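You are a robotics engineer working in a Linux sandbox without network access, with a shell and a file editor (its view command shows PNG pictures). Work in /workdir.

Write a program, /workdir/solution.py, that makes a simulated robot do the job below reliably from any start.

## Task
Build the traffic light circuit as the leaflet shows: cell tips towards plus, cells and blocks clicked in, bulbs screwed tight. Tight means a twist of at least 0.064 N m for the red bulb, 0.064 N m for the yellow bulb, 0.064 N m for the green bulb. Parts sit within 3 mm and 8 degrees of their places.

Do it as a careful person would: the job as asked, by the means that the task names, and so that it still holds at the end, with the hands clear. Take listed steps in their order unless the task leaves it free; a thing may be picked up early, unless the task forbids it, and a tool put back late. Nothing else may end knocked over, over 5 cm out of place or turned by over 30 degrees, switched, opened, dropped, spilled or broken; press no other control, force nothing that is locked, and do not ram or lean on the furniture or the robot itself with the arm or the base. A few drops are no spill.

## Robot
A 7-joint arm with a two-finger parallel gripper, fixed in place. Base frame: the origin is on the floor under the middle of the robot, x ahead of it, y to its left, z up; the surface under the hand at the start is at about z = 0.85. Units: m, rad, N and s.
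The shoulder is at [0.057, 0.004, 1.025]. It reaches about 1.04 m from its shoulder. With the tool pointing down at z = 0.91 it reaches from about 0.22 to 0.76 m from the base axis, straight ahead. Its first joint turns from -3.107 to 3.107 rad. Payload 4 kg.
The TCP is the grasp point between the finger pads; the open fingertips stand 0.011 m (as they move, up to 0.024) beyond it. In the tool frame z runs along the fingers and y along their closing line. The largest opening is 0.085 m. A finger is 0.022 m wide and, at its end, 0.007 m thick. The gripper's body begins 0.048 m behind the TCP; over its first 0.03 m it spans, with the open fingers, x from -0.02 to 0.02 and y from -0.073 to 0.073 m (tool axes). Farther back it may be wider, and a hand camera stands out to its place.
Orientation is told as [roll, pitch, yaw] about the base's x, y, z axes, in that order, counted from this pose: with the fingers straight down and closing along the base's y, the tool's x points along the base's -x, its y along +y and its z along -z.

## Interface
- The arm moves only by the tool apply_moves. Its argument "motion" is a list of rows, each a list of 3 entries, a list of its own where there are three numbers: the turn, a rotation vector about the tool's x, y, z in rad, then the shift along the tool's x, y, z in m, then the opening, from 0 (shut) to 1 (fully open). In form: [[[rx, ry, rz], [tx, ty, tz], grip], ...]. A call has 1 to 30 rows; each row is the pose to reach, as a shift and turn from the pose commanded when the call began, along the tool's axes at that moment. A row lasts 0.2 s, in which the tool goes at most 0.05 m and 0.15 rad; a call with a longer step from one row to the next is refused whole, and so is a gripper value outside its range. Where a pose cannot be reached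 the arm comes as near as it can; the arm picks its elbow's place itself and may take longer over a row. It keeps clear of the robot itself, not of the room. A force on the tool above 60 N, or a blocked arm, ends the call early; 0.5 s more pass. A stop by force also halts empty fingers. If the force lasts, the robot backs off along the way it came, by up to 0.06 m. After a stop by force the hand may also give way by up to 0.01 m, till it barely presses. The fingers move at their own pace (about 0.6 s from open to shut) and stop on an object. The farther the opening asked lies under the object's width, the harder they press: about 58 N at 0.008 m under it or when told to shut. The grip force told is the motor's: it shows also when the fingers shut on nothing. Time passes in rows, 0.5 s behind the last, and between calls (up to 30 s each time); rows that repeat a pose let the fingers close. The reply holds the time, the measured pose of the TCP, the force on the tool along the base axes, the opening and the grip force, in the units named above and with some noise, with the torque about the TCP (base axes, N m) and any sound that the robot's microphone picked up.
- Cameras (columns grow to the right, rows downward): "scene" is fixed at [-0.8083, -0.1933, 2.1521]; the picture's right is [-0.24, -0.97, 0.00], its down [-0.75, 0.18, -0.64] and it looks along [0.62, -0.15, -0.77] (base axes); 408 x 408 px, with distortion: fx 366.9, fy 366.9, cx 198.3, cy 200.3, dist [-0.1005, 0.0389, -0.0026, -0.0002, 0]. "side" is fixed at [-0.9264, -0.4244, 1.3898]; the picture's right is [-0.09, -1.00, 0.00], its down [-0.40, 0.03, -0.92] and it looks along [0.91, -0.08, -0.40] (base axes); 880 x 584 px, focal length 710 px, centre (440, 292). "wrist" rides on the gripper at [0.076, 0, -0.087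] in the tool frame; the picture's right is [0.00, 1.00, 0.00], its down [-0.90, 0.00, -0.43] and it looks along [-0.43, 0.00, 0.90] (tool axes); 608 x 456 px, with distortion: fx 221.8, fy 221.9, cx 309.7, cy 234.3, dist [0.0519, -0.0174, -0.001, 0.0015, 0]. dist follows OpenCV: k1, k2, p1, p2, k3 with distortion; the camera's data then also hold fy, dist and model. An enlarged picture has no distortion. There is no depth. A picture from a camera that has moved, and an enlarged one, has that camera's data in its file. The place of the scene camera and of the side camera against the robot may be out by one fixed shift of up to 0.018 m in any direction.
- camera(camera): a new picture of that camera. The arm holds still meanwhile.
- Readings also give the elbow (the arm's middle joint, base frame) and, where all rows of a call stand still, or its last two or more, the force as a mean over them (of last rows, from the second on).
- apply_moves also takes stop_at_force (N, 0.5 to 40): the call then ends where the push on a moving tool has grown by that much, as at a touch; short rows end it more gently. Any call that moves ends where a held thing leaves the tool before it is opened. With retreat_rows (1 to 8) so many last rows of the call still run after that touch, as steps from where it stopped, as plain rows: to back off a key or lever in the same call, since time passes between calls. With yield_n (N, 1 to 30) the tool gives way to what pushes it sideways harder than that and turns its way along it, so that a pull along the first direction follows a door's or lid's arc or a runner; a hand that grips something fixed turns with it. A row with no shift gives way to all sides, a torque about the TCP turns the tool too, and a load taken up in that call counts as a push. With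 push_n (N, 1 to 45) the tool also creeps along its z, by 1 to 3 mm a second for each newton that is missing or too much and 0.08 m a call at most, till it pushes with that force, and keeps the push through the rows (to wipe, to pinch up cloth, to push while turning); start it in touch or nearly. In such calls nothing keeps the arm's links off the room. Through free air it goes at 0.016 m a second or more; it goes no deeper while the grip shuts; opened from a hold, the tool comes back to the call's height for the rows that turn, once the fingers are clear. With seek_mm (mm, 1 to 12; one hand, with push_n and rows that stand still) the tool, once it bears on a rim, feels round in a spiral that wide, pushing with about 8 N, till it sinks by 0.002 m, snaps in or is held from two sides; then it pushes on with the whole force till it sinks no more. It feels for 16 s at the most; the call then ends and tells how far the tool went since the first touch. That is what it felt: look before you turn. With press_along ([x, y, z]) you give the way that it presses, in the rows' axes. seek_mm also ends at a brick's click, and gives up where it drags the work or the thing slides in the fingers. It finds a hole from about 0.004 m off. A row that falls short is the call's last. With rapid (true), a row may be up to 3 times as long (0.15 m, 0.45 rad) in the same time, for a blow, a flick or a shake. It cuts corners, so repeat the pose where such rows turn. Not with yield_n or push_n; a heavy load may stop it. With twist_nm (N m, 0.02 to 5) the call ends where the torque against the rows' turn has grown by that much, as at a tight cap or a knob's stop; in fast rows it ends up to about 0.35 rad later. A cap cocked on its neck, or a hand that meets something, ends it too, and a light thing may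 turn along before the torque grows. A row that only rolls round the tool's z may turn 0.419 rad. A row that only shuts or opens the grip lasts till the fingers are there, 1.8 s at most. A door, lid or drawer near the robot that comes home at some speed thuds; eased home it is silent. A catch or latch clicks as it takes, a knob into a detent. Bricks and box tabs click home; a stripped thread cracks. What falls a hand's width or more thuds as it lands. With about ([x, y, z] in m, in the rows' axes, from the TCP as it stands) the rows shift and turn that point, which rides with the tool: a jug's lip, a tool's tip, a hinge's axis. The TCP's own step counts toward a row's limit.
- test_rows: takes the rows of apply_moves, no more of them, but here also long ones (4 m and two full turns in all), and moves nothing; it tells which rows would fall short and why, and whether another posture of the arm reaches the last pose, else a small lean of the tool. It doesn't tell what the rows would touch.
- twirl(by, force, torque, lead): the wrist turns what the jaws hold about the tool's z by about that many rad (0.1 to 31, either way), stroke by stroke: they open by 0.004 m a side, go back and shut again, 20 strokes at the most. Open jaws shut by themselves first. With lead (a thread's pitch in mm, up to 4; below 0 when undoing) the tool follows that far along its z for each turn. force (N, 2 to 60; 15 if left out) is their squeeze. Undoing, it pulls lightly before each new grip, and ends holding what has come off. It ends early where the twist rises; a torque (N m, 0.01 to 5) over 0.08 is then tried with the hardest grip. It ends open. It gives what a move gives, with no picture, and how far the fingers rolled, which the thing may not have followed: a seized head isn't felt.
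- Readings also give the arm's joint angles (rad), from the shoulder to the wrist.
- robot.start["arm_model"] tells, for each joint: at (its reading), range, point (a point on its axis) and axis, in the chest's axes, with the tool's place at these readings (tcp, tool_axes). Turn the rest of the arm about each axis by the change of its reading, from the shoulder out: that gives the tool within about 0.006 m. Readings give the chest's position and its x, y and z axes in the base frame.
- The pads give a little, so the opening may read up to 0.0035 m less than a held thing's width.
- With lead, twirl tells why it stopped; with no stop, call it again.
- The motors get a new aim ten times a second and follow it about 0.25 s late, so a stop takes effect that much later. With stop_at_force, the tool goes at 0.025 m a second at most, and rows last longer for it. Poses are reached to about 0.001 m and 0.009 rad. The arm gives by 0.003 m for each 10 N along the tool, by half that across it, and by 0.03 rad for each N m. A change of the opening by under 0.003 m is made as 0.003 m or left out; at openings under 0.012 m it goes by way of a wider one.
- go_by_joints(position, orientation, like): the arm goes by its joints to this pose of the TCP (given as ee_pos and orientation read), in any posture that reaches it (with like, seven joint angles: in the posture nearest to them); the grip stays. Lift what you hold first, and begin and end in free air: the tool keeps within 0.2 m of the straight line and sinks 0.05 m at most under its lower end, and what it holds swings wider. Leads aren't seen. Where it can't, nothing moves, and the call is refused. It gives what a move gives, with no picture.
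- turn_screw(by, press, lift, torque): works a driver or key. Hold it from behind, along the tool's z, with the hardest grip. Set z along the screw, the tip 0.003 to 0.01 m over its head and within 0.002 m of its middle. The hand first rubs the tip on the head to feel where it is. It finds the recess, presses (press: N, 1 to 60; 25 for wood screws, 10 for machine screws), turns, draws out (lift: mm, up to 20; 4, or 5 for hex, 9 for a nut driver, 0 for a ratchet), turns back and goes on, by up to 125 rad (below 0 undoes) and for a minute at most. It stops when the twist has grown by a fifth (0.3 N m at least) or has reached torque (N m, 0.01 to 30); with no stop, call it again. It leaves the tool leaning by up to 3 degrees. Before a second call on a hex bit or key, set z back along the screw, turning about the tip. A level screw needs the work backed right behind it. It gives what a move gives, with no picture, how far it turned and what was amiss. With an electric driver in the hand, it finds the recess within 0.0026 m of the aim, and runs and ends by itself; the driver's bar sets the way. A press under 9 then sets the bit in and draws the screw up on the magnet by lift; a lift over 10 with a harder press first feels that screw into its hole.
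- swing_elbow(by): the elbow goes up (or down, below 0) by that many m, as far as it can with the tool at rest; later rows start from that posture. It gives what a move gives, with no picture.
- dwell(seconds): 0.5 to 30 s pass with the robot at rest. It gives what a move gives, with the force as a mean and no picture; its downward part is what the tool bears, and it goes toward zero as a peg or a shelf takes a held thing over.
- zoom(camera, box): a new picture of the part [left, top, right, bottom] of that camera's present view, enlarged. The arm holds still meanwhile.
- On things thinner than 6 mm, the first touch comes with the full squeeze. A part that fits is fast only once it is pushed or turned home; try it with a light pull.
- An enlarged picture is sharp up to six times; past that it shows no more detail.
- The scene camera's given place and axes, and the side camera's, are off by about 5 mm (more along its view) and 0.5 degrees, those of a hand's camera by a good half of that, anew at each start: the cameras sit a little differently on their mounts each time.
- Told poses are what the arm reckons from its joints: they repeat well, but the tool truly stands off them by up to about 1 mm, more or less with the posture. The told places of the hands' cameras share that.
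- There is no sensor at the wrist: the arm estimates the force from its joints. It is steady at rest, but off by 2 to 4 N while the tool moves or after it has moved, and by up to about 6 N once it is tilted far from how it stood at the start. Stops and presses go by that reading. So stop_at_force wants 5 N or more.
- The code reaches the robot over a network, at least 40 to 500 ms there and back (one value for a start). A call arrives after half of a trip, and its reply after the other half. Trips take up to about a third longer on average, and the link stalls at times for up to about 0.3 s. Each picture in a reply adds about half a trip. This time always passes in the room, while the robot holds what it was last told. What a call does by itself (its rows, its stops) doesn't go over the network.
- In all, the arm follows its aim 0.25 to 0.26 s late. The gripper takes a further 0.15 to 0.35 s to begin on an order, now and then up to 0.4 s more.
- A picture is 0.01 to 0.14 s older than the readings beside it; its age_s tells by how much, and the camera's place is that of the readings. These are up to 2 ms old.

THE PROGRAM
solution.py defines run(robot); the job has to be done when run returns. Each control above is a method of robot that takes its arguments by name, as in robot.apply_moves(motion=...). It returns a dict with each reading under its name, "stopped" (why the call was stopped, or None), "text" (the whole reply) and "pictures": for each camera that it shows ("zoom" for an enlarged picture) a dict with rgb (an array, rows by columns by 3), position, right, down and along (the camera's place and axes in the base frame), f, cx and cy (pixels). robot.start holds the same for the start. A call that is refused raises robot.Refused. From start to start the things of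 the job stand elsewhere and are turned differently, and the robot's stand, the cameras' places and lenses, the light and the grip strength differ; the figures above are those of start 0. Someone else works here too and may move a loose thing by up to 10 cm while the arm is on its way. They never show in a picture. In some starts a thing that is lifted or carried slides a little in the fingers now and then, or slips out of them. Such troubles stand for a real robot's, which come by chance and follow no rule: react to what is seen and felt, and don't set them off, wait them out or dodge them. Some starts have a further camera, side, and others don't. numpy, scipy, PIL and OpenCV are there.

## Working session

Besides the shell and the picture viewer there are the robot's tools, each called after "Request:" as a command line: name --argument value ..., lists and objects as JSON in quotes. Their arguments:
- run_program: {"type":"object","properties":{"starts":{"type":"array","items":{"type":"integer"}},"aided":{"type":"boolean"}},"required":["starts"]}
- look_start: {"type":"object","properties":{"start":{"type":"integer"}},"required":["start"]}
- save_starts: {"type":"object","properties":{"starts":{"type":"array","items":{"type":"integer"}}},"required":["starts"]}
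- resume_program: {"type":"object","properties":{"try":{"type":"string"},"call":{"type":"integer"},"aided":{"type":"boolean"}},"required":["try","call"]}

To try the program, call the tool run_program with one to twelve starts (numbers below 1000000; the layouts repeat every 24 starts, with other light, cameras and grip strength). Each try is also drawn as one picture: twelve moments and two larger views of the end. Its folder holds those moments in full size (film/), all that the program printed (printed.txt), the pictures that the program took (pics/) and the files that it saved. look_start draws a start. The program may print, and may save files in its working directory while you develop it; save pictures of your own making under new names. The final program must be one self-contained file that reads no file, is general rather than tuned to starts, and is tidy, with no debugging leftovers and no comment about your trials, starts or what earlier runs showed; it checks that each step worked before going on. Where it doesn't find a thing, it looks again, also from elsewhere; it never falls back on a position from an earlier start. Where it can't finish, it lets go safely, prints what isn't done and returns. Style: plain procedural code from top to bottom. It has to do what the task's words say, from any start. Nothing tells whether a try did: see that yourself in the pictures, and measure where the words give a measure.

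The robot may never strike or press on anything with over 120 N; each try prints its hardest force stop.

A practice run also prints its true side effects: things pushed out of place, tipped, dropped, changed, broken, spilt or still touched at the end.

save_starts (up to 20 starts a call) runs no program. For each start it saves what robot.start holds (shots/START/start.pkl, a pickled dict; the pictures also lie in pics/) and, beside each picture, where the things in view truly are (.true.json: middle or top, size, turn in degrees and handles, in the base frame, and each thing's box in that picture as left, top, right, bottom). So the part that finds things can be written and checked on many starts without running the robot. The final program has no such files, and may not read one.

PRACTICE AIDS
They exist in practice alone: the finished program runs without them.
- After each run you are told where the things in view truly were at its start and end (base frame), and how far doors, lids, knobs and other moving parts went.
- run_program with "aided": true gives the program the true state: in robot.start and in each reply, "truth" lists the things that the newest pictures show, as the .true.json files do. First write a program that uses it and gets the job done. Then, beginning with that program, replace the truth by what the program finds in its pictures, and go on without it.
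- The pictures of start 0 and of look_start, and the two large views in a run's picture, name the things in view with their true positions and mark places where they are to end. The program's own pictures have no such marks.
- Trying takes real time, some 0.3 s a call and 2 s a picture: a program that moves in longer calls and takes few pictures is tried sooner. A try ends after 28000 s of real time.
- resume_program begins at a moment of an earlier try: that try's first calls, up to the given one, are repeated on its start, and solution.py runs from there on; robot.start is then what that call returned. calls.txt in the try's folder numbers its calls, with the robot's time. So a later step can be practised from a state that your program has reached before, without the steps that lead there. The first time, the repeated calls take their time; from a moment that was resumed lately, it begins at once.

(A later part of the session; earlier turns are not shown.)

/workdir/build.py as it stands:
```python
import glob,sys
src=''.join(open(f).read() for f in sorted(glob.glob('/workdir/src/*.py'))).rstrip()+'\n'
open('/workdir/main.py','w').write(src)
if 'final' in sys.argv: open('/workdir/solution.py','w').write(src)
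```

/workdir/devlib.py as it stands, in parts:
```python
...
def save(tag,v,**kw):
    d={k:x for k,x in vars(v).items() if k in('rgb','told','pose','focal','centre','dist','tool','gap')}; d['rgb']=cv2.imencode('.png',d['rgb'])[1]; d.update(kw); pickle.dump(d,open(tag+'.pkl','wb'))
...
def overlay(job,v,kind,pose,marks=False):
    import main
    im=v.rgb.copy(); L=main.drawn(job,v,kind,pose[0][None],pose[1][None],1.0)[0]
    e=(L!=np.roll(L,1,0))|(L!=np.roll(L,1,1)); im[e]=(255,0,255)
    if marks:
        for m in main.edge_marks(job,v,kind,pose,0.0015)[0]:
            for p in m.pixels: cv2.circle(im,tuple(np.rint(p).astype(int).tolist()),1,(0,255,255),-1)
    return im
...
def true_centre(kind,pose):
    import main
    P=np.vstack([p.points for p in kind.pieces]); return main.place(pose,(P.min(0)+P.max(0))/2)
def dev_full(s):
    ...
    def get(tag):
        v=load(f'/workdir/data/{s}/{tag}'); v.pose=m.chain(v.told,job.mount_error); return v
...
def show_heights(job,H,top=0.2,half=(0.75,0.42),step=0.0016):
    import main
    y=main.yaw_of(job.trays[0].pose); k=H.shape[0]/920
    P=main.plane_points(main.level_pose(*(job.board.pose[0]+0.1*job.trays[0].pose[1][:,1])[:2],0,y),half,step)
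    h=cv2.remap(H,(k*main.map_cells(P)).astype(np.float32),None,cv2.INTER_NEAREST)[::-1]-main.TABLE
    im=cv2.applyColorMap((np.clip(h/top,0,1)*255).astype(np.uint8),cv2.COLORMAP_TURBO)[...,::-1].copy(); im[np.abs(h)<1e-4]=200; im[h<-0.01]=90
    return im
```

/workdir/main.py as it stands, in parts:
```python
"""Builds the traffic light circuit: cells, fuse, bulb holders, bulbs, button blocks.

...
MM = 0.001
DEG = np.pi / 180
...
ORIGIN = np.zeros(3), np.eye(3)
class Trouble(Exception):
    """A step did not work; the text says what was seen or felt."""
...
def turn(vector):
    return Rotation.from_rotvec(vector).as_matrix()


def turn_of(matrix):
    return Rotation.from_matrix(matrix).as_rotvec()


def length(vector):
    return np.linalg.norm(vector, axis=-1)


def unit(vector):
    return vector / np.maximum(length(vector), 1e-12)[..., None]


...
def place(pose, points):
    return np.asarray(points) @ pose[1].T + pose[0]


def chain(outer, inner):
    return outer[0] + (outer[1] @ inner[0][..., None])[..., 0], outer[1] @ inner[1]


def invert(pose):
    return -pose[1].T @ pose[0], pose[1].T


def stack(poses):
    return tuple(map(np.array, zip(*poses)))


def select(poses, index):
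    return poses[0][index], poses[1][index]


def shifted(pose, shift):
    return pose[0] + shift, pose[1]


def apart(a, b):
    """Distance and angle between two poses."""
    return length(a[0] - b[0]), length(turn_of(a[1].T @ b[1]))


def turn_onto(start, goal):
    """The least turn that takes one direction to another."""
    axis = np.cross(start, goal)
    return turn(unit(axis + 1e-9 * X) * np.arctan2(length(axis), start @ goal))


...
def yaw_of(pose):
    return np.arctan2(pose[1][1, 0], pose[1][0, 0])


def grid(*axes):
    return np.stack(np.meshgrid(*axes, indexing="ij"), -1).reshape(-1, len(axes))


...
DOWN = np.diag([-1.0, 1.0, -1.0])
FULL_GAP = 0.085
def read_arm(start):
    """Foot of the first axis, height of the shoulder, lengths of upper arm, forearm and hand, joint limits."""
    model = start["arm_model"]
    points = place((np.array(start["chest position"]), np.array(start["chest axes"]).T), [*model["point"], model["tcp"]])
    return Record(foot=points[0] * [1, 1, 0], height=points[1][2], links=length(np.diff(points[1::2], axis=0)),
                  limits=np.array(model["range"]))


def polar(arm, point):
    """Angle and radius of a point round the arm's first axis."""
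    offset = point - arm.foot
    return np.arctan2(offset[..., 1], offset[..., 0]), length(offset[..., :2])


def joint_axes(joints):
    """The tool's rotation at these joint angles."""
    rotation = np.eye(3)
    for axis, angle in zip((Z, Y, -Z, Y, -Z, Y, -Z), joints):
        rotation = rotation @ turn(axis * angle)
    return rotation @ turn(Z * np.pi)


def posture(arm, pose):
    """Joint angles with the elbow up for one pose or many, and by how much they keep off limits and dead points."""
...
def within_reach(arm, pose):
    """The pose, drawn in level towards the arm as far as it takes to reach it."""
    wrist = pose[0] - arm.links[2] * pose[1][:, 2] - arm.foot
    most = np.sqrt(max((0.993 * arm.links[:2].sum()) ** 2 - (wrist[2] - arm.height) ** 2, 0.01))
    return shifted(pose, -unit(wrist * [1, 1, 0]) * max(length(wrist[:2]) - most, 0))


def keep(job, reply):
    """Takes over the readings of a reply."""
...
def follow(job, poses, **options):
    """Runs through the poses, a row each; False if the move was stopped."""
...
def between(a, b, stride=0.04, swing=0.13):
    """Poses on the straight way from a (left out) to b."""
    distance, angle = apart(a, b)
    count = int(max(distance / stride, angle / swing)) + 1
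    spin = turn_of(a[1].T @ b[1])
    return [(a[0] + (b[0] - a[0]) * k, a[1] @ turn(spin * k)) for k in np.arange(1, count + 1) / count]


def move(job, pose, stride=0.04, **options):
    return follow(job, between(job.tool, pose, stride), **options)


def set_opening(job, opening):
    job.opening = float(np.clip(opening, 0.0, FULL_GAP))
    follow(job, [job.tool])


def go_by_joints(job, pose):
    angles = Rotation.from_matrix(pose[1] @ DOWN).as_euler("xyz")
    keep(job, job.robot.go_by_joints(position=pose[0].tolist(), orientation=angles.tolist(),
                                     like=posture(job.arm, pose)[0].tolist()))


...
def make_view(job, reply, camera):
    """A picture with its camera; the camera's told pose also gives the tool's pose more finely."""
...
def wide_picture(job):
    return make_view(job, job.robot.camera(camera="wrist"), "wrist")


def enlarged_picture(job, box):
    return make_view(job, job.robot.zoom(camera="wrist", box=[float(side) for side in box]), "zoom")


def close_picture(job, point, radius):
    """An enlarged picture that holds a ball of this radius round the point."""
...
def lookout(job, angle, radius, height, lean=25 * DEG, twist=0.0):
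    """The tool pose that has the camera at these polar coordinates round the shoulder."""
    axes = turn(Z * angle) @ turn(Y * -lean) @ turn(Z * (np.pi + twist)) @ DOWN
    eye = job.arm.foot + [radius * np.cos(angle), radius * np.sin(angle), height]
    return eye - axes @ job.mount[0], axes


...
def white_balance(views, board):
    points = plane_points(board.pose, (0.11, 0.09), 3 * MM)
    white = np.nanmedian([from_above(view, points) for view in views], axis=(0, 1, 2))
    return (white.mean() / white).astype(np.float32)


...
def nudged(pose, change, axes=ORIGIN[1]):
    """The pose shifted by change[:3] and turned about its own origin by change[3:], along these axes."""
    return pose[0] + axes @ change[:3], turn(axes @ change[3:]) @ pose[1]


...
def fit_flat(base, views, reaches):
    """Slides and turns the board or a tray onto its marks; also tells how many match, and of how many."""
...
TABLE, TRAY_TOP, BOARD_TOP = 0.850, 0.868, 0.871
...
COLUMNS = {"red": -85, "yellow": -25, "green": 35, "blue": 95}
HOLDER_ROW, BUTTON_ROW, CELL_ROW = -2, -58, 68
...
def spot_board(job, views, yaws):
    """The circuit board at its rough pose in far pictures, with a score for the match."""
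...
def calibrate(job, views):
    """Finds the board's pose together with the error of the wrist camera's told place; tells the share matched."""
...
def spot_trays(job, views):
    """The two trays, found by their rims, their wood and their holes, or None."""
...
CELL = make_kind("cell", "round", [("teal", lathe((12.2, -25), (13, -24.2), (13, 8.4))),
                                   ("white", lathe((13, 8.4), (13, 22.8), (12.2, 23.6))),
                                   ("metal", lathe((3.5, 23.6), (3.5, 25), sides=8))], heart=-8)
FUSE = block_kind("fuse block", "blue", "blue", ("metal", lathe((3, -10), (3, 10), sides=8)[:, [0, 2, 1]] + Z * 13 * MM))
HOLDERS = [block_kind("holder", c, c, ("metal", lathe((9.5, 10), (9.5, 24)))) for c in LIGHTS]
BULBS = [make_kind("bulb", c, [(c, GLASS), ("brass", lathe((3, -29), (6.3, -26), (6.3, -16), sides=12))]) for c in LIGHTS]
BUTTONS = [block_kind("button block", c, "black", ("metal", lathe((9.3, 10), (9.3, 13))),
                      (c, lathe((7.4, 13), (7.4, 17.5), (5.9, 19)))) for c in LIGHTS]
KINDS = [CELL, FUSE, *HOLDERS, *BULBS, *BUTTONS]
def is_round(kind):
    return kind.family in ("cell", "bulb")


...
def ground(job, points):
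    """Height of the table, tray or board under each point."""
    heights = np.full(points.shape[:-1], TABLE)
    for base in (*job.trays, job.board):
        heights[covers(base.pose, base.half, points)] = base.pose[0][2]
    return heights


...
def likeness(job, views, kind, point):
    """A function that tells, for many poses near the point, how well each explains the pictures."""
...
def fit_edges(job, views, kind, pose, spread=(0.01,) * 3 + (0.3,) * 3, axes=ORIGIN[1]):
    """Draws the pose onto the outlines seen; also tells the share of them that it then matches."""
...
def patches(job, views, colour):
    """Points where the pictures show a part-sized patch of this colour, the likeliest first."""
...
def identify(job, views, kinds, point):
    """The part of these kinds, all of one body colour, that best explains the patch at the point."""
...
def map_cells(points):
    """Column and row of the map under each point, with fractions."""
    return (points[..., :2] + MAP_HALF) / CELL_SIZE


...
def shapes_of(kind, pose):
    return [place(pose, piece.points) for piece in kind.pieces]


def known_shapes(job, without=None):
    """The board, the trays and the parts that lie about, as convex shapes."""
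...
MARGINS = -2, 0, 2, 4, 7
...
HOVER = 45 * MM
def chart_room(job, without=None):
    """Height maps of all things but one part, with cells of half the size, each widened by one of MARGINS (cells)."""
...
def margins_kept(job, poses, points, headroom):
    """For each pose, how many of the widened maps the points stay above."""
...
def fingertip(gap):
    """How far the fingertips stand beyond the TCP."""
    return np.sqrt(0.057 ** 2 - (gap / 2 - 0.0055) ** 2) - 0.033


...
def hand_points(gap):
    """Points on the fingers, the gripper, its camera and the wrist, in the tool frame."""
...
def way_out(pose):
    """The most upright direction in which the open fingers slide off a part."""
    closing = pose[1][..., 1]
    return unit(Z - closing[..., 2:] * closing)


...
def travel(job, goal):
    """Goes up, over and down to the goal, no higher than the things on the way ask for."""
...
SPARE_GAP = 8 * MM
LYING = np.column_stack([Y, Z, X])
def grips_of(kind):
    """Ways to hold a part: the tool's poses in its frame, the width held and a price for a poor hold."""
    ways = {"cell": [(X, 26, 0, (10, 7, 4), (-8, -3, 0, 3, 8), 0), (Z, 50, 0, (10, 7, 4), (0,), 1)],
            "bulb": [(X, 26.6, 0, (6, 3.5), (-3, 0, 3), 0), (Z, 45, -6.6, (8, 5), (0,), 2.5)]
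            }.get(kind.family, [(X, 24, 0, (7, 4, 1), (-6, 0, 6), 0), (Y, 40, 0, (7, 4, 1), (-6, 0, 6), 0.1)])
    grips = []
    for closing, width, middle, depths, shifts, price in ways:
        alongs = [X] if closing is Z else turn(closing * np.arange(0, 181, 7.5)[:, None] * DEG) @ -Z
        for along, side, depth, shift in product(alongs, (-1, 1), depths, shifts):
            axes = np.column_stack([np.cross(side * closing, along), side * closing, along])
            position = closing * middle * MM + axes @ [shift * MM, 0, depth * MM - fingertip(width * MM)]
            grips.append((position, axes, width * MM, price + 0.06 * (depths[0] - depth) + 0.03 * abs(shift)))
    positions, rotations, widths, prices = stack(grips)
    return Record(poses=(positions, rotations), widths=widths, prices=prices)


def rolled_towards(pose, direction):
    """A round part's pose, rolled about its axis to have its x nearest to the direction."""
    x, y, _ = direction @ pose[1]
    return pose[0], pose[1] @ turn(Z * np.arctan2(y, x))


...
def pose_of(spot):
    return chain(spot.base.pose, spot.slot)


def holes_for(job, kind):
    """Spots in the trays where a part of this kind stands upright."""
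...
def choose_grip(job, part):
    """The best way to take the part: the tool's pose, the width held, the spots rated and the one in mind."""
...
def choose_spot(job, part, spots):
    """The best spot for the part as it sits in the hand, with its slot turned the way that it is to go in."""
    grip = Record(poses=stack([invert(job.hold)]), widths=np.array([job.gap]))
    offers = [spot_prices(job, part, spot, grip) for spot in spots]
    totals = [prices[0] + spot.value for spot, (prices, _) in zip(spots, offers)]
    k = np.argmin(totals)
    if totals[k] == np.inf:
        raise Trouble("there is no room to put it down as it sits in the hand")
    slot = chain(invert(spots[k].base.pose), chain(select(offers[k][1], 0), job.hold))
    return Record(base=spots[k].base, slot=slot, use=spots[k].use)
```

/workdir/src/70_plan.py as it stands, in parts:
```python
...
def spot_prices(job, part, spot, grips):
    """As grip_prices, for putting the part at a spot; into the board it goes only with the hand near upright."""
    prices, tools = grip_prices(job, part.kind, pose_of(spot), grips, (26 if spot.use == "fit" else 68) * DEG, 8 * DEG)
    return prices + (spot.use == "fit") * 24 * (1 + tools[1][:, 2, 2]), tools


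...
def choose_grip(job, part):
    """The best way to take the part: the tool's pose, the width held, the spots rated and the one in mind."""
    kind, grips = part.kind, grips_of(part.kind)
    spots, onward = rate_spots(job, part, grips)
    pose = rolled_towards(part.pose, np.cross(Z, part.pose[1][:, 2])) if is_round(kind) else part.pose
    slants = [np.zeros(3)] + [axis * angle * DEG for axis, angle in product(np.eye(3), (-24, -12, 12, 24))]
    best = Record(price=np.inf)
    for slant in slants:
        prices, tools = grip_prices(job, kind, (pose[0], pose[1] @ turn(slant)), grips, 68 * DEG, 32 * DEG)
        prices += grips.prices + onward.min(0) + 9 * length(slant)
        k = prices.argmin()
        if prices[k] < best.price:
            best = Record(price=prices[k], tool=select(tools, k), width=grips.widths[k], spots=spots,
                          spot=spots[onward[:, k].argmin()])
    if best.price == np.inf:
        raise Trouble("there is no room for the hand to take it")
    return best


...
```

```bash
cd /workdir && cat > src/80_look.py <<'E'
# ---------------------------------------------------------------- looking round

FAR_BOX, HAND_BOX = (152, 40, 456, 268), (158, 100, 462, 328)


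class Moved(Trouble):
    """The room is no longer as it was surveyed."""


def stations(job, point, count):
    """Tool poses from which the camera has a clear view of the point, from sides far apart."""
    angle, radius = polar(job.arm, point)
    options, chosen = [], []
    for way in np.arange(0, 360, 45) * DEG:
        out = np.clip(min(radius, 0.64) + 0.11 * np.cos(way), 0.2, 0.68)
        side = 0.11 * np.sin(way) / out
        for height in (1.15, 1.22, 1.33):
            pose = lookout(job, angle + side, out, height, np.arctan2(radius * np.cos(side) - out, height - point[2]) + 12 * DEG)
            if posture(job.arm, pose)[1] > 0.1 and margins_kept(job, stack([pose]), hand_points(job.gap), 0.025)[0] == len(MARGINS):
                eye = place(pose, job.mount[0])
                hidden = margins_kept(job, stack([ORIGIN]), np.linspace(point, eye, 60)[4:], 0)[0] < 3
                options.append((pose, eye, 0.15 * hidden + 0.4 * height + 0.1 * length(pose[0] - job.tool[0])))
                break
    while options and len(chosen) < count:
        worth = [min([0.18] + [length(eye - other[1]) for other in chosen]) - flaw for _, eye, flaw in options]
        chosen.append(options.pop(np.argmax(worth)))
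    return [pose for pose, _, _ in chosen]


def look_at(job, point, radius, count=3):
    views = []
    for pose in stations(job, point, count):
        travel(job, pose)
        views.append(close_picture(job, point, radius))
    if not views:
        raise Trouble("the camera cannot get near")
    return views


def refit(base, views):
    """Updates the pose of the board or a tray, where the pictures show enough of it."""
    pose, matched, looked = fit_flat(base, views, (3 * MM, 2 * MM, 1.2 * MM))
    if looked > 40 and matched < 0.25 * looked:
        raise Moved(f"the {base.name} is not where it was")
    if matched > 25:
        base.pose = pose


def find_board(job):
    """Looks round for the circuit board, then measures it and the wrist camera from near by."""
    ahead, views = polar(job.arm, job.tool[0])[0], []
    move(job, shifted(job.tool, Z * (1.22 - job.tool[0][2])))
    for turns in ((0, 45, -45), (-90, 90), (22, -22)):
        for angle in turns:
            travel(job, lookout(job, ahead + angle * DEG, 0.32, 1.33))
            views.append(wide_picture(job))
        job.board = spot_board(job, views, np.arange(0, 360, 3) * DEG)
        if job.board.score < 0.15:
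            continue
        (angle, radius), near = polar(job.arm, job.board.pose[0]), []
        for side, out, height, lean, twist in ((0, -0.06, 1.33, 20, 0), (0, -0.04, 1.14, 20, 0), (0.2, -0.04, 1.14, 0, 2.0),
                                               (0, 0.12, 1.14, -10, 0), (-0.2, -0.04, 1.14, 0, -2.0)):
            pose = lookout(job, angle + side, radius + out, height, lean * DEG, twist)
            if posture(job.arm, pose)[1] > 0:
                travel(job, pose)
                near.append(close_picture(job, job.board.pose[0], 0.11))
        if near and calibrate(job, near) > 0.4:
            job.balance = white_balance(near, job.board)
            return
        job.mount_error = ORIGIN
    raise Trouble("the circuit board was not found")


def survey(job):
    """Pictures the whole work place from high up, and finds the board, the trays, the loose parts and the clutter."""
    job.surveys += 1
    middle, job.far_views, sharp = polar(job.arm, job.board.pose[0])[0] + (job.surveys % 3 - 1) * 9 * DEG, [], []
    for radius, step in ((0.25, 30), (0.42, -26), (0.6, 22)):
        for k in range(-2, 3):
            travel(job, lookout(job, middle + k * step * DEG, radius, 1.33, 15 * DEG))
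            job.far_views.append(wide_picture(job))
            sharp.append(enlarged_picture(job, FAR_BOX))
    if job.surveys > 1:
        rough = spot_board(job, job.far_views, yaw_of(job.board.pose) + np.arange(-60, 61, 2) * DEG)
        fits = [fit_flat(board, sharp, (6 * MM, 4 * MM, 3 * MM, 2 * MM)) for board in (job.board, rough)]
        job.board.pose = max(fits, key=lambda fit: fit[1])[0]
    trays = spot_trays(job, sharp)
    if not (trays or job.trays):
        raise Moved("the trays were not found")
    for old, new in zip(job.trays, trays or []):
        old.pose = new.pose
    job.trays = job.trays or trays
    find_parts(job, sharp)
    job.surveyed, job.clutter = known_shapes(job), None
    chart_room(job)


def body_colour(kind):
    return kind.pieces[0].colour


def look_alikes(kind):
    return [other for other in KINDS if body_colour(other) == body_colour(kind)]


def is_taken(job, point, kind):
    """Whether a part of this body colour is already fast at the point."""
    return any(part.fast and body_colour(part.kind) == body_colour(kind) and length((part.pose[0] - point)[:2]) < 0.03
               for part in job.parts)


def find_parts(job, views):
    """Gives each loose part the pose of its best match in the pictures, if any, and the patches that it may be."""
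    for part in job.parts:
        part.pose = chain(job.board.pose, part.slot) if part.fast else None
    loose = [part for part in job.parts if not part.fast and part is not job.held]
    for colour in sorted({body_colour(part.kind) for part in loose}):
        mine = [part for part in loose if body_colour(part.kind) == colour]
        leads = [point for point in patches(job, views, colour) if not is_taken(job, point, mine[0].kind)][:7]
        matches = [identify(job, views, look_alikes(mine[0].kind), point) for point in leads]
        matches = [match for match in matches if match and match.share > 0.46 and match.value > 240]
        for part in mine:
            part.leads = leads
            best = max((match for match in matches if match.kind is part.kind), key=lambda match: match.value, default=None)
            if best:
                part.pose = best.pose
                matches = [match for match in matches if length(match.pose[0] - best.pose[0]) > 0.018]


def settled(job, views, kind, pose):
    """The pose, set upright and at its known height if the part stands in a tray's hole."""
    for spot in holes_for(job, kind):
        if length(pose[0] - pose_of(spot)[0]) < 7 * MM and pose[1][2, 2] > np.cos(20 * DEG):
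            upright = np.r_[pose[0][:2], pose_of(spot)[0][2]], turn_onto(pose[1][:, 2], Z) @ pose[1]
            return fit_edges(job, views, kind, upright, (0.01, 0.01, 0, 0, 0, 0.3))[0]
    return pose


def look_for(job, part, point):
    """Looks closely at a point; True if the part is there. Another part found there is noted, too."""
    chart_room(job, part)
    views = look_at(job, point, 0.045)
    match = identify(job, views, look_alikes(part.kind), point)
    if not match or match.share < 0.5 or match.value < 240 or is_taken(job, match.pose[0], part.kind):
        return False
    owner = part if match.kind is part.kind else next(other for other in job.parts if other.kind is match.kind)
    if owner.fast:
        return False
    for other in job.parts:
        if not other.fast and other.pose is not None and length(other.pose[0] - match.pose[0]) < 0.015:
            other.pose = owner.pose
    owner.pose = settled(job, views, match.kind, match.pose)
    column, row = np.rint(map_cells(match.pose[0])).astype(int)
    if job.clutter[row - 14:row + 15, column - 14:column + 15].max() > TABLE + MM:
        job.surveyed, job.clutter = job.surveyed + shapes_of(match.kind, match.pose), None
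    return owner is part


def locate(job, part):
    """Measures a loose part where it was last seen, or else wherever the survey showed its colour."""
    if part.pose is not None and look_for(job, part, part.pose[0]):
        return
    if part.pose is None or part.searched:
        part.pose = None
        for point in part.leads[:5]:
            if not is_taken(job, point, part.kind) and look_for(job, part, point):
                return
    part.pose, part.searched = None, True
    raise Moved("it is not where it was looked for")


def over_seat(job, part):
    """How far the part stands above its seat in the board, or None if it is not in line with that."""
    if part.pose is None:
        return None
    seat = chain(job.board.pose, part.slot)
    offset, fits = part.pose[0] - seat[0], np.einsum("ij,ij->j", seat[1], part.pose[1])
    square = fits[2] > np.cos(20 * DEG) and (is_round(part.kind) or abs(fits[0]) > np.cos(10 * DEG))
    return offset[2] if square and length(offset[:2]) < 5 * MM and abs(offset[2]) < 14 * MM else None


def inspect(job, parts, point, radius):
    """Measures the board, and the parts that should be in it; those that are not there count as loose again."""
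    chart_room(job)
    views = look_at(job, point, radius)
    refit(job.board, views)
    for part in parts:
        seat = chain(job.board.pose, part.slot)
        fits = [fit_edges(job, views, part.kind, shifted(seat, Z * rise * MM)) for rise in (0, 4, 8)]
        part.pose, share = max(fits, key=lambda fit: fit[1])
        part.seen_in = share > 0.35 and over_seat(job, part) is not None
        part.fast = part.fast and part.seen_in


def look_at_hand(job):
    """Measures how the held part sits in the fingers; returns the picture."""
    if job.gap < 0.015 or job.reply["grip_force"] < 4:
        raise Trouble("it has slipped out of the fingers")
    kind, view = job.held.kind, enlarged_picture(job, HAND_BOX)
    guess, axes = chain(view.tool, job.hold), view.tool[1]
    wobble = 0.06 if kind.family == "bulb" else 0.005
    spread = 3 * MM, MM, 3 * MM, wobble, 0.1, wobble
    pose, share = fit_edges(job, [view], kind, guess, spread, axes)
    if share < 0.55:
        slides = grid(np.arange(-12, 13, 3) * MM, [0], np.arange(-6, 16, 3) * MM, [0], np.arange(-45, 46, 9) * DEG, [0])
        poses = stack([nudged(guess, slide, axes) for slide in slides])
        best = np.argsort(-likeness(job, [view], kind, guess[0])(*poses))[:4]
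        fits = [fit_edges(job, [view], kind, select(poses, k), spread, axes) for k in best]
        pose, share = max([(pose, share + 0.08)] + fits, key=lambda fit: fit[1])
    if share < 0.3:
        raise Trouble("the camera does not show how it sits in the fingers")
    job.hold = chain(invert(view.tool), pose)
    return view


E
cat > src/90_work.py <<'E'
# ---------------------------------------------------------------- taking and putting

TOUCH = 8
NUDGES = np.array([(0, 0, 0), (0, 0, 0), (1.5, 0, 0), (-1.5, 0, 0), (0, 1.5, 0), (0, -1.5, 0)]) * MM


def back_off(job):
    move(job, within_reach(job.arm, shifted(job.tool, way_out(job.tool) * HOVER)), 0.02)


def reach_for(job, part, tool, width):
    """Brings the open fingers down round the part, after a last look that it is still there."""
    set_opening(job, width + SPARE_GAP)
    chart_room(job)
    travel(job, shifted(tool, way_out(tool) * HOVER))
    view = close_picture(job, part.pose[0], 0.04)
    seen, share = fit_edges(job, [view], part.kind, part.pose, (MM, 3 * MM, MM, 0.02, 0.02, 0.02), tool[1])
    if share < 0.25:
        raise Trouble("it no longer lies as it did")
    shift = tool[1][:, 1] * ((seen[0] - part.pose[0]) @ tool[1][:, 1])
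    part.pose, tool = shifted(part.pose, shift), shifted(tool, shift)
    close = shifted(tool, way_out(tool) * 0.7 * HOVER)
    follow(job, between(job.tool, close, 5 * MM) + between(close, tool, 4 * MM), stop_at_force=TOUCH)
    if apart(job.tool, tool)[0] > 4 * MM:
        back_off(job)
        raise Trouble("the fingers met something on the way down")


def squared(kind, hold):
    """A part's pose in the tool frame, turned to lie flat against the pads."""
    closing = hold[1][1]
    across = is_round(kind) and abs(closing[2]) < 0.7
    flat = unit(closing * ((1, 1, 0) if across else np.abs(closing) == np.abs(closing).max()))
    hold = hold[0], turn_onto(hold[1] @ flat, Y) @ hold[1]
    return rolled_towards(hold, Y) if across else hold


def take(job, part):
    chart_room(job, part)
    plan = choose_grip(job, part)
    if plan.spot.use == "stand":
        chart_room(job)
        refit(plan.spot.base, look_at(job, pose_of(plan.spot)[0], 0.1, 2))
    reach_for(job, part, plan.tool, plan.width)
    job.taken_at = job.tool
    set_opening(job, plan.width - 3.5 * MM if part.kind.family == "bulb" else 0)
    if job.reply["grip_force"] < 5 or abs(job.gap - plan.width) > 4.5 * MM:
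        set_opening(job, plan.width + SPARE_GAP)
        back_off(job)
        raise Trouble("the fingers did not close on it")
    job.held, job.spots = part, plan.spots
    job.hold = squared(part.kind, chain(invert(job.taken_at), part.pose))
    move(job, within_reach(job.arm, shifted(job.tool, Z * HOVER)), 0.012)


def release(job):
    job.held.pose, job.held = chain(job.tool, job.hold), None
    set_opening(job, job.gap + SPARE_GAP)
    back_off(job)


def press(job, slack):
    """Pushes down step by step till it clicks, then takes the load off; slack is how far the arm is sprung."""
    top = job.tool[0][2]
    for _ in range(12):
        clicked = "snap" in job.sounds
        if job.reply["wrist_force"][2] > 47 or not move(job, shifted(job.tool, -Z * 3 * MM)):
            break
        slack += 3 * MM
        if clicked:
            break
    move(job, shifted(job.tool, Z * max(slack - (top - job.tool[0][2]), 0)), 5 * MM)
    return "snap" in job.sounds


def lower_into(job, spot, nudge):
    """From above a spot, lines the held part up by eye and lowers it till it touches; tells how far it stays up."""
    lift = Z * 3 * MM * (spot.use == "fit" and job.held.kind.family == "bulb")
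    for rise in (HOVER, HOVER / 2):
        before = job.hold
        travel(job, shifted(chain(pose_of(spot), invert(job.hold)), lift + Z * rise)) if rise == HOVER else \
            move(job, shifted(chain(pose_of(spot), invert(job.hold)), lift + Z * rise), 0.012)
        view = look_at_hand(job)
        if max(np.array(apart(before, job.hold)) / (3 * MM, 7 * DEG)) > 1:
            raise Trouble("it has slid in the fingers")
        refit(spot.base, [view])
    goal = shifted(chain(pose_of(spot), invert(job.hold)), lift + spot.base.pose[1] @ nudge)
    close = shifted(goal, Z * 0.4 * HOVER)
    job.sounds = ""
    follow(job, between(job.tool, close, 3 * MM) + between(close, goal, 3 * MM), stop_at_force=TOUCH)
    return job.tool[0][2] - goal[0][2]


def put(job, part):
    """Puts the held part into the board or, if it is not held the right way for that, onto a tray."""
    look_at_hand(job)
    chart_room(job, part)
    spot = choose_spot(job, part, job.spots)
    for nudge in NUDGES:
        left = lower_into(job, spot, nudge)
        if left < (14 if part.kind is CELL and spot.use == "fit" else 6.5) * MM:
            break
        move(job, shifted(job.tool, Z * 0.02), 0.01)
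    else:
        spot.choice.value += 5
        raise Trouble(f"it does not go into the {spot.base.name}")
    if spot.use == "fit" and part.kind.family != "bulb":
        part.fast = press(job, 0 if job.reply["stopped"] else left)
    release(job)
    part.seen_in = False


def upright_over(job, point, yaws):
    """The tool pointing straight down at a point, at the yaw of these that suits the wrist best."""
    return max(((point, turn(Z * yaw) @ DOWN) for yaw in yaws), key=lambda pose: -abs(posture(job.arm, pose)[0][6]))


def press_home(job, part):
    """Presses a part into its seat with the fingertips, set on its body either side of the middle."""
    gap = 22 * MM
    top = part.pose[0] + Z * ((13 if part.kind is CELL else 10) * MM + fingertip(gap))
    tool = upright_over(job, top, yaw_of(job.board.pose) + (part.kind is CELL) * np.pi / 2 + np.array([0, np.pi]))
    set_opening(job, gap)
    travel(job, shifted(tool, Z * HOVER))
    job.sounds, goal = "", shifted(tool, -Z * 2 * MM)
    move(job, goal, 3 * MM, stop_at_force=TOUCH)
    clicked = press(job, 0 if job.reply["stopped"] else job.tool[0][2] - goal[0][2])
    part.fast = clicked or over_seat(job, part) < 1.5 * MM
    back_off(job)


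def twist_felt(job):
    """Gives the bulb between the fingers a small turn, and tells the twist with which it resists."""
    set_opening(job, 24 * MM)
    move(job, (job.tool[0], job.tool[1] @ turn(Z * 0.15)))
    loaded = keep(job, job.robot.dwell(seconds=0.6))["wrist_torque"][2]
    set_opening(job, 36 * MM)
    return loaded - keep(job, job.robot.dwell(seconds=0.6))["wrist_torque"][2]


def screw_in(job, part):
    """Turns a bulb that stands in its holder till it is tight."""
    part.pose = shifted(chain(job.board.pose, part.slot), Z * 4 * MM)
    tool = upright_over(job, part.pose[0] + Z * (fingertip(27 * MM) - 8 * MM), [polar(job.arm, part.pose[0])[0] + np.pi])
    set_opening(job, 38 * MM)
    travel(job, shifted(tool, Z * HOVER))
    refit(job.board, [enlarged_picture(job, HAND_BOX)])
    tool = np.r_[place(job.board.pose, part.slot[0])[:2], tool[0][2]], tool[1]
    if move(job, tool, 4 * MM, stop_at_force=TOUCH):
        keep(job, job.robot.twirl(by=19, force=15, torque=0.08, lead=2))
        part.fast = any(twist_felt(job) > 0.12 for _ in range(3))
    back_off(job)


# ---------------------------------------------------------------- the job

def parts_in_order():
    """The parts in the leaflet's order, each with its seat in the board's frame."""
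    seats = [(CELL, (x, CELL_ROW, 16)) for x in (-28, 28)] + [(FUSE, (COLUMNS["blue"], HOLDER_ROW, 10))]
    for kinds, row, height in ((HOLDERS, HOLDER_ROW, 10), (BULBS, HOLDER_ROW, 50.6), (BUTTONS, BUTTON_ROW, 10)):
        seats += [(kind, (COLUMNS[kind.colour], row, height)) for kind in kinds]
    return [Record(kind=kind, slot=(np.array(seat) * MM, LYING if kind is CELL else np.eye(3)), pose=None, leads=[],
                   fast=False, seen_in=False, searched=False, troubles=0) for kind, seat in seats]


def open_job(robot):
    job = Record(robot=robot, arm=read_arm(robot.start), sounds="", opening=FULL_GAP, mounts=[], mount_error=ORIGIN,
                 parts=parts_in_order(), trays=[], room=None, held=None, surveys=0, stale=True)
    job.lens = make_view(job, robot.start, "wrist")
    return job


def next_step(job, part):
    """Does the next thing that brings the part nearer to being fast in its seat."""
    if job.stale:
        survey(job)
        job.stale = False
    if job.held:
        put(job, job.held)
        return
    if over_seat(job, part) is not None:
        inspect(job, [part], part.pose[0], 0.09)
    if not part.seen_in:
        locate(job, part)
        take(job, part)
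    elif not part.fast:
        (screw_in if part.kind.family == "bulb" else press_home)(job, part)
        part.seen_in = False


def note_loss(job):
    """If the fingers have lost their part, it is looked for under the hand next."""
    if job.held and (job.gap < 0.015 or job.reply["grip_force"] < 4):
        under = place(job.tool, job.hold[0])
        job.held.pose, job.held = (np.r_[under[:2], ground(job, under[None]) + 12 * MM], LYING), None


def put_back(job):
    """Sets a held part down where it was taken."""
    note_loss(job)
    if job.held:
        travel(job, within_reach(job.arm, shifted(job.taken_at, Z * HOVER)))
        move(job, job.taken_at, 3 * MM, stop_at_force=TOUCH)
        release(job)


def fit_part(job, part):
    """Works on one part till it is fast in its seat and seen there, or has given too much trouble."""
    for _ in range(30):
        if (part.fast and part.seen_in) or part.troubles > 11:
            break
        try:
            next_step(job, part)
        except (Trouble, job.robot.Refused) as trouble:
            print(f"{part.kind.name}: {trouble}")
            part.troubles += 1
            job.stale = job.stale or isinstance(trouble, Moved)
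            note_loss(job)
            if part.troubles % 4 == 0:
                put_back(job)
    put_back(job)


def run(robot):
    job = open_job(robot)
    try:
        find_board(job)
        for _ in range(2):
            for part in job.parts:
                if part.kind.family != "bulb" or job.parts[job.parts.index(part) - 3].fast:
                    fit_part(job, part)
            inspect(job, [part for part in job.parts if part.fast], job.board.pose[0], 0.12)
            if all(part.fast for part in job.parts):
                break
    except (Trouble, robot.Refused) as trouble:
        print(f"Stopped: {trouble}")
        put_back(job)
    move(job, within_reach(job.arm, shifted(job.tool, Z * max(1.2 - job.tool[0][2], 0))))
    missing = [part.kind.name for part in job.parts if not part.fast]
    print("Not done: " + ", ".join(missing) if missing else "The circuit is built.")
E
sed -i 's/return Record(base=spots\[k\].base, slot=slot, use=spots\[k\].use)/return Record(base=spots[k].base, slot=slot, use=spots[k].use, choice=spots[k])/' src/70_plan.py
cat > t_plan.py <<'E'
from devlib import *
from main import *
import time,sys
def desc(tool):
    t=np.degrees(np.arccos(-tool[1][2,2])); return '%+.0f/%.0f'%(t*(1 if tool[1][2,0]>=0 else -1),np.degrees(np.arcsin(abs(tool[1][2,1]))))
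for s in map(int,sys.argv[1:]):
    job=dev_full(s); job.parts=parts_in_order(); F=list(job.found); t0=time.time(); out=[]
    for p in job.parts:
        k=[i for i,f in enumerate(F) if f.kind is p.kind][0]; p.pose=F.pop(k).pose
        for sp in holes_for(job,p.kind):
            if length(p.pose[0]-pose_of(sp)[0])<0.007: p.pose=(np.r_[p.pose[0][:2],pose_of(sp)[0][2]],turn_onto(p.pose[1][:,2],Z)@p.pose[1])
    for p in job.parts:
        txt='%s(%.0f,r%.2f)'%(p.kind.name[:1]+p.kind.family[:3],np.degrees(np.arccos(p.pose[1][2,2])),polar(job.arm,p.pose[0])[1]); n=0
        for step in range(5):
            chart_room(job,p)
            try:
                plan=choose_grip(job,p); job.gap=plan.width; job.hold=squared(p.kind,chain(invert(plan.tool),p.pose))
                k=margins_kept(job,stack([plan.tool]),hand_points(plan.width+SPARE_GAP),0.0014)[0]
                spot=choose_spot(job,p,plan.spots)
            except Trouble as e: txt+=' FAIL '+str(e); n=9; break
            p.pose=pose_of(spot); n+=1
            txt+=' [%.1f w%.0f %s m%d>%s %s]'%(plan.price,plan.width*1000,desc(plan.tool),k,spot.use,desc(chain(p.pose,invert(job.hold))))
            if spot.use=='fit': break
        p.pose=chain(job.board.pose,p.slot)
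        if n>1 or plan.price>1: out.append(txt)
    print('==',s,round(time.time()-t0)); print('\n'.join(out))
E
python3 build.py && python3 t_plan.py 0 13
```

```text
== 0 9
rcel(89,r0.36) [1.2 w26 -1/0 m5>fit +0/0]
rcel(89,r0.48) [2.8 w26 +1/0 m3>fit -0/0]
yhol(125,r0.67) [5.1 w24 -5/0 m5>lay +30/0] [2.7 w24 +53/0 m5>stand -37/0] [-0.0 w24 +nan/0 m5>fit +nan/0]
ybut(112,r0.46) [4.9 w40 +15/0 m4>lay -7/0] [2.9 w40 +60/0 m5>stand -30/0] [-0.0 w24 +nan/0 m5>fit +nan/0]
gbut(91,r0.53) [3.8 w40 -24/0 m5>stand +68/0] [-0.0 w24 +0/0 m5>fit +0/0]
== 13 13
rcel(89,r0.66) [4.5 w50 -30/1 m5>lay +5/0] [1.2 w26 -0/0 m5>fit -0/0]
rcel(51,r0.48) [1.8 w26 +39/0 m5>fit -0/0]
rhol(49,r0.35) [2.5 w40 -19/0 m4>stand +30/0] [0.0 w24 +nan/0 m5>fit +nan/0]
yhol(91,r0.72) [4.6 w40 +15/2 m5>lay +15/0] [3.0 w40 -37/0 m5>stand +52/0] [0.0 w24 +nan/0 m5>fit +nan/0]
ghol(91,r0.77) [5.5 w40 -31/1 m4>stand +60/0] [0.0 w24 +0/0 m5>fit +0/0]
rbul(95,r0.59) [7.6 w45 +5/5 m3>lay -3/0] [2.5 w27 -30/0 m5>stand +60/0] [0.0 w27 +nan/0 m5>fit +nan/0]
ybul(98,r0.38) [4.5 w27 -40/10 m3>stand +60/0] [0.0 w27 +0/0 m5>fit +0/0]
rbut(90,r0.62) [5.0 w40 +0/0 m4>lay +nan/0] [3.0 w40 -37/0 m5>stand +52/0] [0.0 w24 +nan/0 m5>fit +nan/0]
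gbut(90,r0.65) [3.3 w40 +60/1 m4>stand -30/0] [0.0 w24 +0/0 m5>fit +0/0]/workdir/t_plan.py:5: RuntimeWarning: invalid value encountered in arccos
  t=np.degrees(np.arccos(-tool[1][2,2])); return '%+.0f/%.0f'%(t*(1 if tool[1][2,0]>=0 else -1),np.degrees(np.arcsin(abs(tool[1][2,1]))))
/workdir/t_plan.py:13: RuntimeWarning: invalid value encountered in arccos
  txt='%s(%.0f,r%.2f)'%(p.kind.name[:1]+p.kind.family[:3],np.degrees(np.arccos(p.pose[1][2,2])),polar(job.arm,p.pose[0])[1]); n=0
```

```bash
cd /workdir && sed -i 's/(26 if spot.use == "fit" else 68)/(26 if spot.use == "fit" else 61)/; s/grips, 68 \* DEG, 32 \* DEG/grips, 63 * DEG, 32 * DEG/' src/70_plan.py && python3 build.py && sed -i 's/np.arccos(-tool\[1\]\[2,2\])/np.arccos(min(1,-tool[1][2,2]))/; s/np.arccos(p.pose\[1\]\[2,2\])/np.arccos(min(1,p.pose[1][2,2]))/; s/if n>1 or plan.price>1: out/if n>2 or mx>5 or (n==1 and mx>3): out/; s/; n=0$/; n=0; mx=0/; s/p.pose=pose_of(spot); n+=1/p.pose=pose_of(spot); n+=1; mx=max(mx,plan.price)/' t_plan.py && (python3 t_plan.py 3 5 7 8 > /tmp/a.txt & python3 t_plan.py 11 16 20 > /tmp/b.txt; wait; cat /tmp/a.txt /tmp/b.txt | sed 's/\[-\?0.0 w2[47] [+-]0\/0 m5>fit [+-]0\/0\]/[F]/')
```

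```text
== 3 13
bfus(90,r0.63) [4.5 w40 -0/0 m5>lay -0/0] [3.1 w40 +60/0 m5>stand -30/0] [0.2 w24 +0/0 m5>fit +0/0]
rhol(90,r0.60) [5.3 w40 +0/0 m5>lay +0/0] [3.8 w40 +60/0 m5>stand -30/0] [0.9 w24 -8/0 m5>fit -8/0]
yhol(105,r0.52) [5.3 w40 -2/2 m4>lay +15/0] [3.4 w40 +60/0 m5>stand -30/0] [0.4 w24 -8/0 m5>fit -8/0]
rbul(95,r0.44) [11.4 w45 +5/4 m4>lay +2/0] [3.6 w27 -30/0 m5>stand +60/0] [1.0 w27 -15/0 m5>fit -15/0]
ybul(73,r0.55) FAIL there is no room for the hand to take it
gbul(94,r0.43) [10.6 w45 +4/4 m2>lay +3/0] [2.7 w27 -30/0 m5>stand +60/0] [0.3 w27 -8/0 m5>fit -8/0]
rbut(108,r0.36) FAIL there is no room for the hand to take it
ybut(90,r0.62) FAIL there is no room for the hand to take it
gbut(0,r0.40) FAIL there is no room for the hand to take it
== 5 12
rcel(89,r0.81) [6.9 w26 -20/20 m3>lay +4/0] [1.2 w26 +0/0 m5>fit -0/0]
ybul(96,r0.62) [3.9 w27 +2/0 m5>lay +8/0] [2.5 w27 -30/0 m5>stand +60/0] [F]
gbul(96,r0.68) [12.2 w45 +6/6 m2>lay -2/0] [2.5 w27 -30/0 m5>stand +60/0] [F]
rbut(90,r0.45) [4.3 w40 +1/1 m5>lay +0/0] [2.9 w40 +53/0 m5>stand -38/0] [F]
ybut(90,r0.65) [4.4 w40 +0/0 m5>lay -0/0] [2.9 w40 -37/0 m5>stand +52/0] [F]
== 7 13
rhol(104,r0.61) [4.9 w40 -7/0 m4>lay +7/0] [2.9 w40 -37/0 m5>stand +52/0] [F]
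yhol(104,r0.33) [5.4 w40 +29/3 m5>lay +15/0] [3.0 w40 +53/0 m5>stand -38/0] [F]
rbul(95,r0.40) [9.5 w45 -5/4 m3>lay -1/0] [2.5 w27 -30/0 m5>stand +60/0] [F]
rbut(91,r0.33) [4.5 w40 -26/1 m5>lay -26/0] [2.9 w40 +60/0 m5>stand -30/0] [F]
gbut(90,r0.64) [4.4 w40 -0/0 m5>lay -0/0] [2.9 w40 +60/0 m5>stand -30/0] [F]
== 8 13
rhol(103,r0.69) [5.9 w40 +10/3 m3>lay +22/0] [2.9 w40 +60/0 m5>stand -30/0] [F]
rbul(95,r0.77) [9.3 w27 -37/11 m2>stand +58/0] [0.2 w27 +8/0 m5>fit +8/0]
gbul(94,r0.59) [11.9 w45 +38/4 m3>lay +3/0] [2.5 w27 -30/0 m5>stand +60/0] [F]
rbut(107,r0.46) [6.8 w40 +9/4 m4>lay -8/0] [2.9 w40 +60/0 m5>stand -30/0] [F]
ybut(90,r0.68) [4.4 w40 +7/1 m5>lay +7/0] [2.9 w40 +60/0 m5>stand -30/0] [F]
== 11 12
rcel(88,r0.67) [4.0 w26 +2/0 m5>fit -0/0]
yhol(88,r0.80) [4.9 w40 +25/2 m5>lay +23/0] [2.9 w40 +60/0 m5>stand -30/0] [F]
rbul(94,r0.69) [4.1 w27 +11/10 m5>lay +0/0] [2.5 w27 -30/0 m5>stand +60/0] [F]
ybul(72,r0.53) [4.9 w27 +22/19 m5>lay -7/0] [2.5 w27 -30/0 m5>stand +60/0] [F]
gbul(92,r0.50) [9.0 w27 +23/20 m2>lay +15/0] [2.5 w27 -30/0 m5>stand +60/0] [F]
== 16 12
rcel(89,r0.83) [9.3 w50 +39/1 m3>lay +6/0] [1.2 w26 +0/0 m5>fit +0/0]
rhol(104,r0.77) [5.1 w40 +23/0 m5>lay +37/0] [2.9 w40 -37/0 m5>stand +52/0] [F]
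ybul(94,r0.50) [11.3 w45 +4/3 m3>lay +0/0] [2.5 w27 -30/0 m5>stand +60/0] [F]
gbul(93,r0.70) [12.2 w45 +10/3 m2>lay +5/0] [2.5 w27 -30/0 m5>stand +60/0] [F]
== 20 12
bfus(109,r0.45) [4.5 w40 -4/1 m5>lay +15/0] [2.9 w40 +60/0 m5>stand -30/0] [F]
rhol(105,r0.63) [4.8 w40 -7/2 m4>lay +7/0] [2.9 w40 +60/0 m5>stand -30/0] [F]
rbul(94,r0.63) [4.6 w27 -15/10 m4>lay -8/0] [2.5 w27 -30/0 m5>stand +60/0] [F]
ybul(74,r0.36) [5.2 w27 -52/3 m4>stand +22/0] [F]
gbul(95,r0.67) [7.5 w45 +11/5 m3>lay +2/0] [2.5 w27 -30/0 m5>stand +60/0] [F]
```

```bash
cd /workdir && sed -i 's/(Z, 50, 0, (10, 7, 4), (0,), 1)/(Z, 50, 0, (10, 7, 4), (-4, 0, 4), 1)/; s/(Z, 45, -6.6, (8, 5), (0,), 2.5)/(Z, 45, -6.6, (8, 5), (-5, 0, 5), 2.5)/' src/70_plan.py && python3 build.py && cat > dev_run.py <<'E'
"dev wrapper: logs and saves pictures"
import sys,os,time,pickle,traceback; sys.path.insert(0,'/workdir')
import numpy as np, cv2
import main as m, devlib
N=[0]; J=[None]
def desc(tool):
    t=np.degrees(np.arccos(min(1,-tool[1][2,2]))); return '%+.0f/%.0f'%(t*(1 if tool[1][2,0]>=0 else -1),np.degrees(np.arcsin(abs(tool[1][2,1]))))
def log(*a):
    j=J[0]; print('%6.1f'%(j.reply.get('clock',0) if j else 0),*a,flush=True)
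def wrap(name,after=None,before=None):
    f=getattr(m,name)
    def g(*a,**k):
        b=before(*a,**k) if before else None
        try: r=f(*a,**k)
        except m.Trouble:
            if after and name in('look_at_hand','reach_for'): dump(name+'_bad')
            raise
        if after: after(r,b,*a,**k)
        return r
    setattr(m,name,g)
VIEWS=[]
def dump(tag,n=1,kind=None,pose=None):
    j=J[0]; N[0]+=1; ims=[]
    for i,v in enumerate(VIEWS[-n:]):
        devlib.save('d%03d_%s_%d'%(N[0],tag,i),v,kind=kind and kind.name,fit=pose,hold=getattr(j,'hold',None),balance=getattr(j,'balance',None),bases=[b.pose for b in(j.board,*j.trays)])
        ims.append(devlib.overlay(j,v,kind,pose) if kind else v.rgb)
    cv2.imwrite('d%03d_%s.jpg'%(N[0],tag),np.hstack(ims)[...,::-1]); return 'd%03d'%N[0]
def mm(v): return np.round(np.array(v)*1000,1).tolist()
def versus(kind,pose):
    T=[t for t in TRUTH.values() if t['name'].replace('bulb holder','holder') in kind.name or t['name']==kind.name]
    if not T: return ''
    c=devlib.true_centre(kind,pose); t=min(T,key=lambda t:np.linalg.norm(c-t['centre']))
    return 'err%s tt%s'%(np.round((c-t['centre'])*1000).astype(int).tolist(),t['tilt'])
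TRUTH={}
def a_view(r,b,job,reply,cam):
    J[0]=job; VIEWS.append(r); del VIEWS[:-32]
    if reply.get('truth'):
        TRUTH.clear(); TRUTH.update({i:t for i,t in enumerate(reply['truth'])})
wrap('make_view',a_view)
SH=[None]
def a_fit(r,b,*a,**k): SH[0]=(r[1],a[2],r[0])
wrap('fit_edges',a_fit)
LASTID=[None]
wrap('identify',lambda r,b,*a:LASTID.__setitem__(0,r))
wrap('calibrate',lambda r,b,job,v:log('calibrate %.2f'%r,'score %.2f'%job.board.score,mm(job.board.pose[0]),mm(job.mount_error[0]),np.round(m.turn_of(job.mount_error[1])/m.DEG,2)))
def a_survey(r,b,job):
    log('survey',[mm(t.pose[0][:2]) for t in job.trays],'missing',[p.kind.name for p in job.parts if p.pose is None])
    cv2.imwrite('map%d.jpg'%job.surveys,devlib.show_heights(job,job.room[1],half=(0.65,0.36))[...,::-1])
    os.makedirs('sv%d'%job.surveys,exist_ok=True)
    for i,v in enumerate(VIEWS[-30:]): devlib.save('sv%d/%02d'%(job.surveys,i),v,balance=job.balance,bases=[b.pose for b in(job.board,*job.trays)])
wrap('survey',a_survey)
def a_look_for(r,b,job,part,point):
    f=LASTID[0]
    log('look_for',part.kind.name,r,f and '%s sh%.2f v%.0f tilt%.0f r%.2f'%(f.kind.name if f.kind is not part.kind else '',f.share,f.value,np.degrees(np.arccos(f.pose[1][2,2])),m.polar(job.arm,f.pose[0])[1]),f and mm(f.pose[0]-point),versus(part.kind,part.pose) if r else '',dump('look',3,f and f.kind,f and f.pose))
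wrap('look_for',a_look_for)
wrap('choose_grip',lambda r,b,job,part:log('  grip %.1f w%.0f %s m%d > %s'%(r.price,r.width*1000,desc(r.tool),m.margins_kept(job,m.stack([r.tool]),m.hand_points(r.width+m.SPARE_GAP),0.0014)[0],r.spot.use)))
wrap('choose_spot',lambda r,b,job,part,s:log('  spot',r.use,desc(m.chain(m.pose_of(r),m.invert(job.hold)))))
wrap('reach_for',lambda r,b,job,part,tool,w:log('  reached sh%.2f'%SH[0][0],mm(job.tool[0]-tool[0]),job.reply['stopped'] or '',dump('reach',1,part.kind,SH[0][2])))
wrap('take',lambda r,b,job,part:log('  took gap %.1f %.0fN'%(job.gap*1000,job.reply['grip_force']),job.reply['stopped'] or '','q3 %.2f'%job.reply['joint angles'][2]))
def a_hand(r,b,job):
    k=job.held.kind; p=m.chain(r.tool,job.hold)
    log('  hand sh%.2f'%SH[0][0],mm(job.hold[0]-b[0]),np.round(m.turn_of(job.hold[1]@b[1].T)/m.DEG,1).tolist(),versus(k,p),dump('hand',1,k,p))
wrap('look_at_hand',a_hand,lambda job:job.hold)
FF=[None]
wrap('fit_flat',lambda r,b,*a:FF.__setitem__(0,r))
wrap('refit',lambda r,b,base,v:log('    refit',base.name[:5],'%d/%d'%FF[0][1:],mm((FF[0][0][0]-b[0])[:2]),'%.2f'%np.degrees(m.wrap(m.yaw_of(FF[0][0])-m.yaw_of(b)))),lambda base,v:base.pose)
wrap('lower_into',lambda r,b,job,s,n:log('  lowered left %.1f'%(r*1000),np.round(job.reply['wrist_force']).tolist(),(job.reply['stopped'] or '')[:30],job.sounds))
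FM=[0]
def a_keep(r,b,job,reply):
    FM[0]=max(FM[0],reply['wrist_force'][2])
    if reply.get('heard') and reply['heard']!='snap': log('    HEARD',reply['heard'])
    if 'fingers rolled' in reply: log('  twirl',reply['fingers rolled'],reply['stopped'],mm(job.tool[0])[2])
wrap('keep',a_keep)
wrap('press',lambda r,b,job,s:log('  pressed',r,'sank %.1f'%((b-job.tool[0][2])*1000),'max %.0f now %.0f'%(FM[0],job.reply['wrist_force'][2])),lambda job,s:(FM.__setitem__(0,0),job.tool[0][2])[1])
wrap('twist_felt',lambda r,b,job:log('  twist %.2f'%r))
wrap('go_by_joints',lambda r,b,job,p:log('  BY JOINTS from',np.round(b,2).tolist(),'to',np.round(job.reply['joint angles'],2).tolist()),lambda job,p:job.reply['joint angles'])
def a_inspect(r,b,job,parts,point,radius):
    for p in parts:
        seat=m.chain(job.board.pose,p.slot)
        log('inspect',p.kind.name,'in' if p.seen_in else 'NOT IN','fast' if p.fast else '',mm(p.pose[0]-seat[0]),'%.0fdeg'%np.degrees(np.arccos(min(1,p.pose[1][:,2]@seat[1][:,2]))),'sh%.2f'%m.fit_edges(job,VIEWS[-3:],p.kind,p.pose)[1],dump('insp',3,p.kind,p.pose) if len(parts)==1 else '')
    if len(parts)>1: dump('final',3)
wrap('inspect',a_inspect)
def run(robot):
    t=time.process_time()
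    m.run(robot); log('cpu %.0f'%(time.process_time()-t))
E
cat > mkdev.sh <<'E'
#!/bin/sh
# freezes the present source into a dev solution.py
cd /workdir && python3 build.py && printf 'import sys; sys.path.insert(0,"/workdir")\nimport io,contextlib\nfrom dev_run import run as _run\ndef run(robot):\n    with open("log.txt","w") as f, contextlib.redirect_stdout(f): _run(robot)\n    print("".join(l for l in open("log.txt") if not l[:6].strip().replace(".","").isdigit())[-700:])\n' > solution.py
E
chmod +x mkdev.sh; ./mkdev.sh
```

```text
(no output)
```

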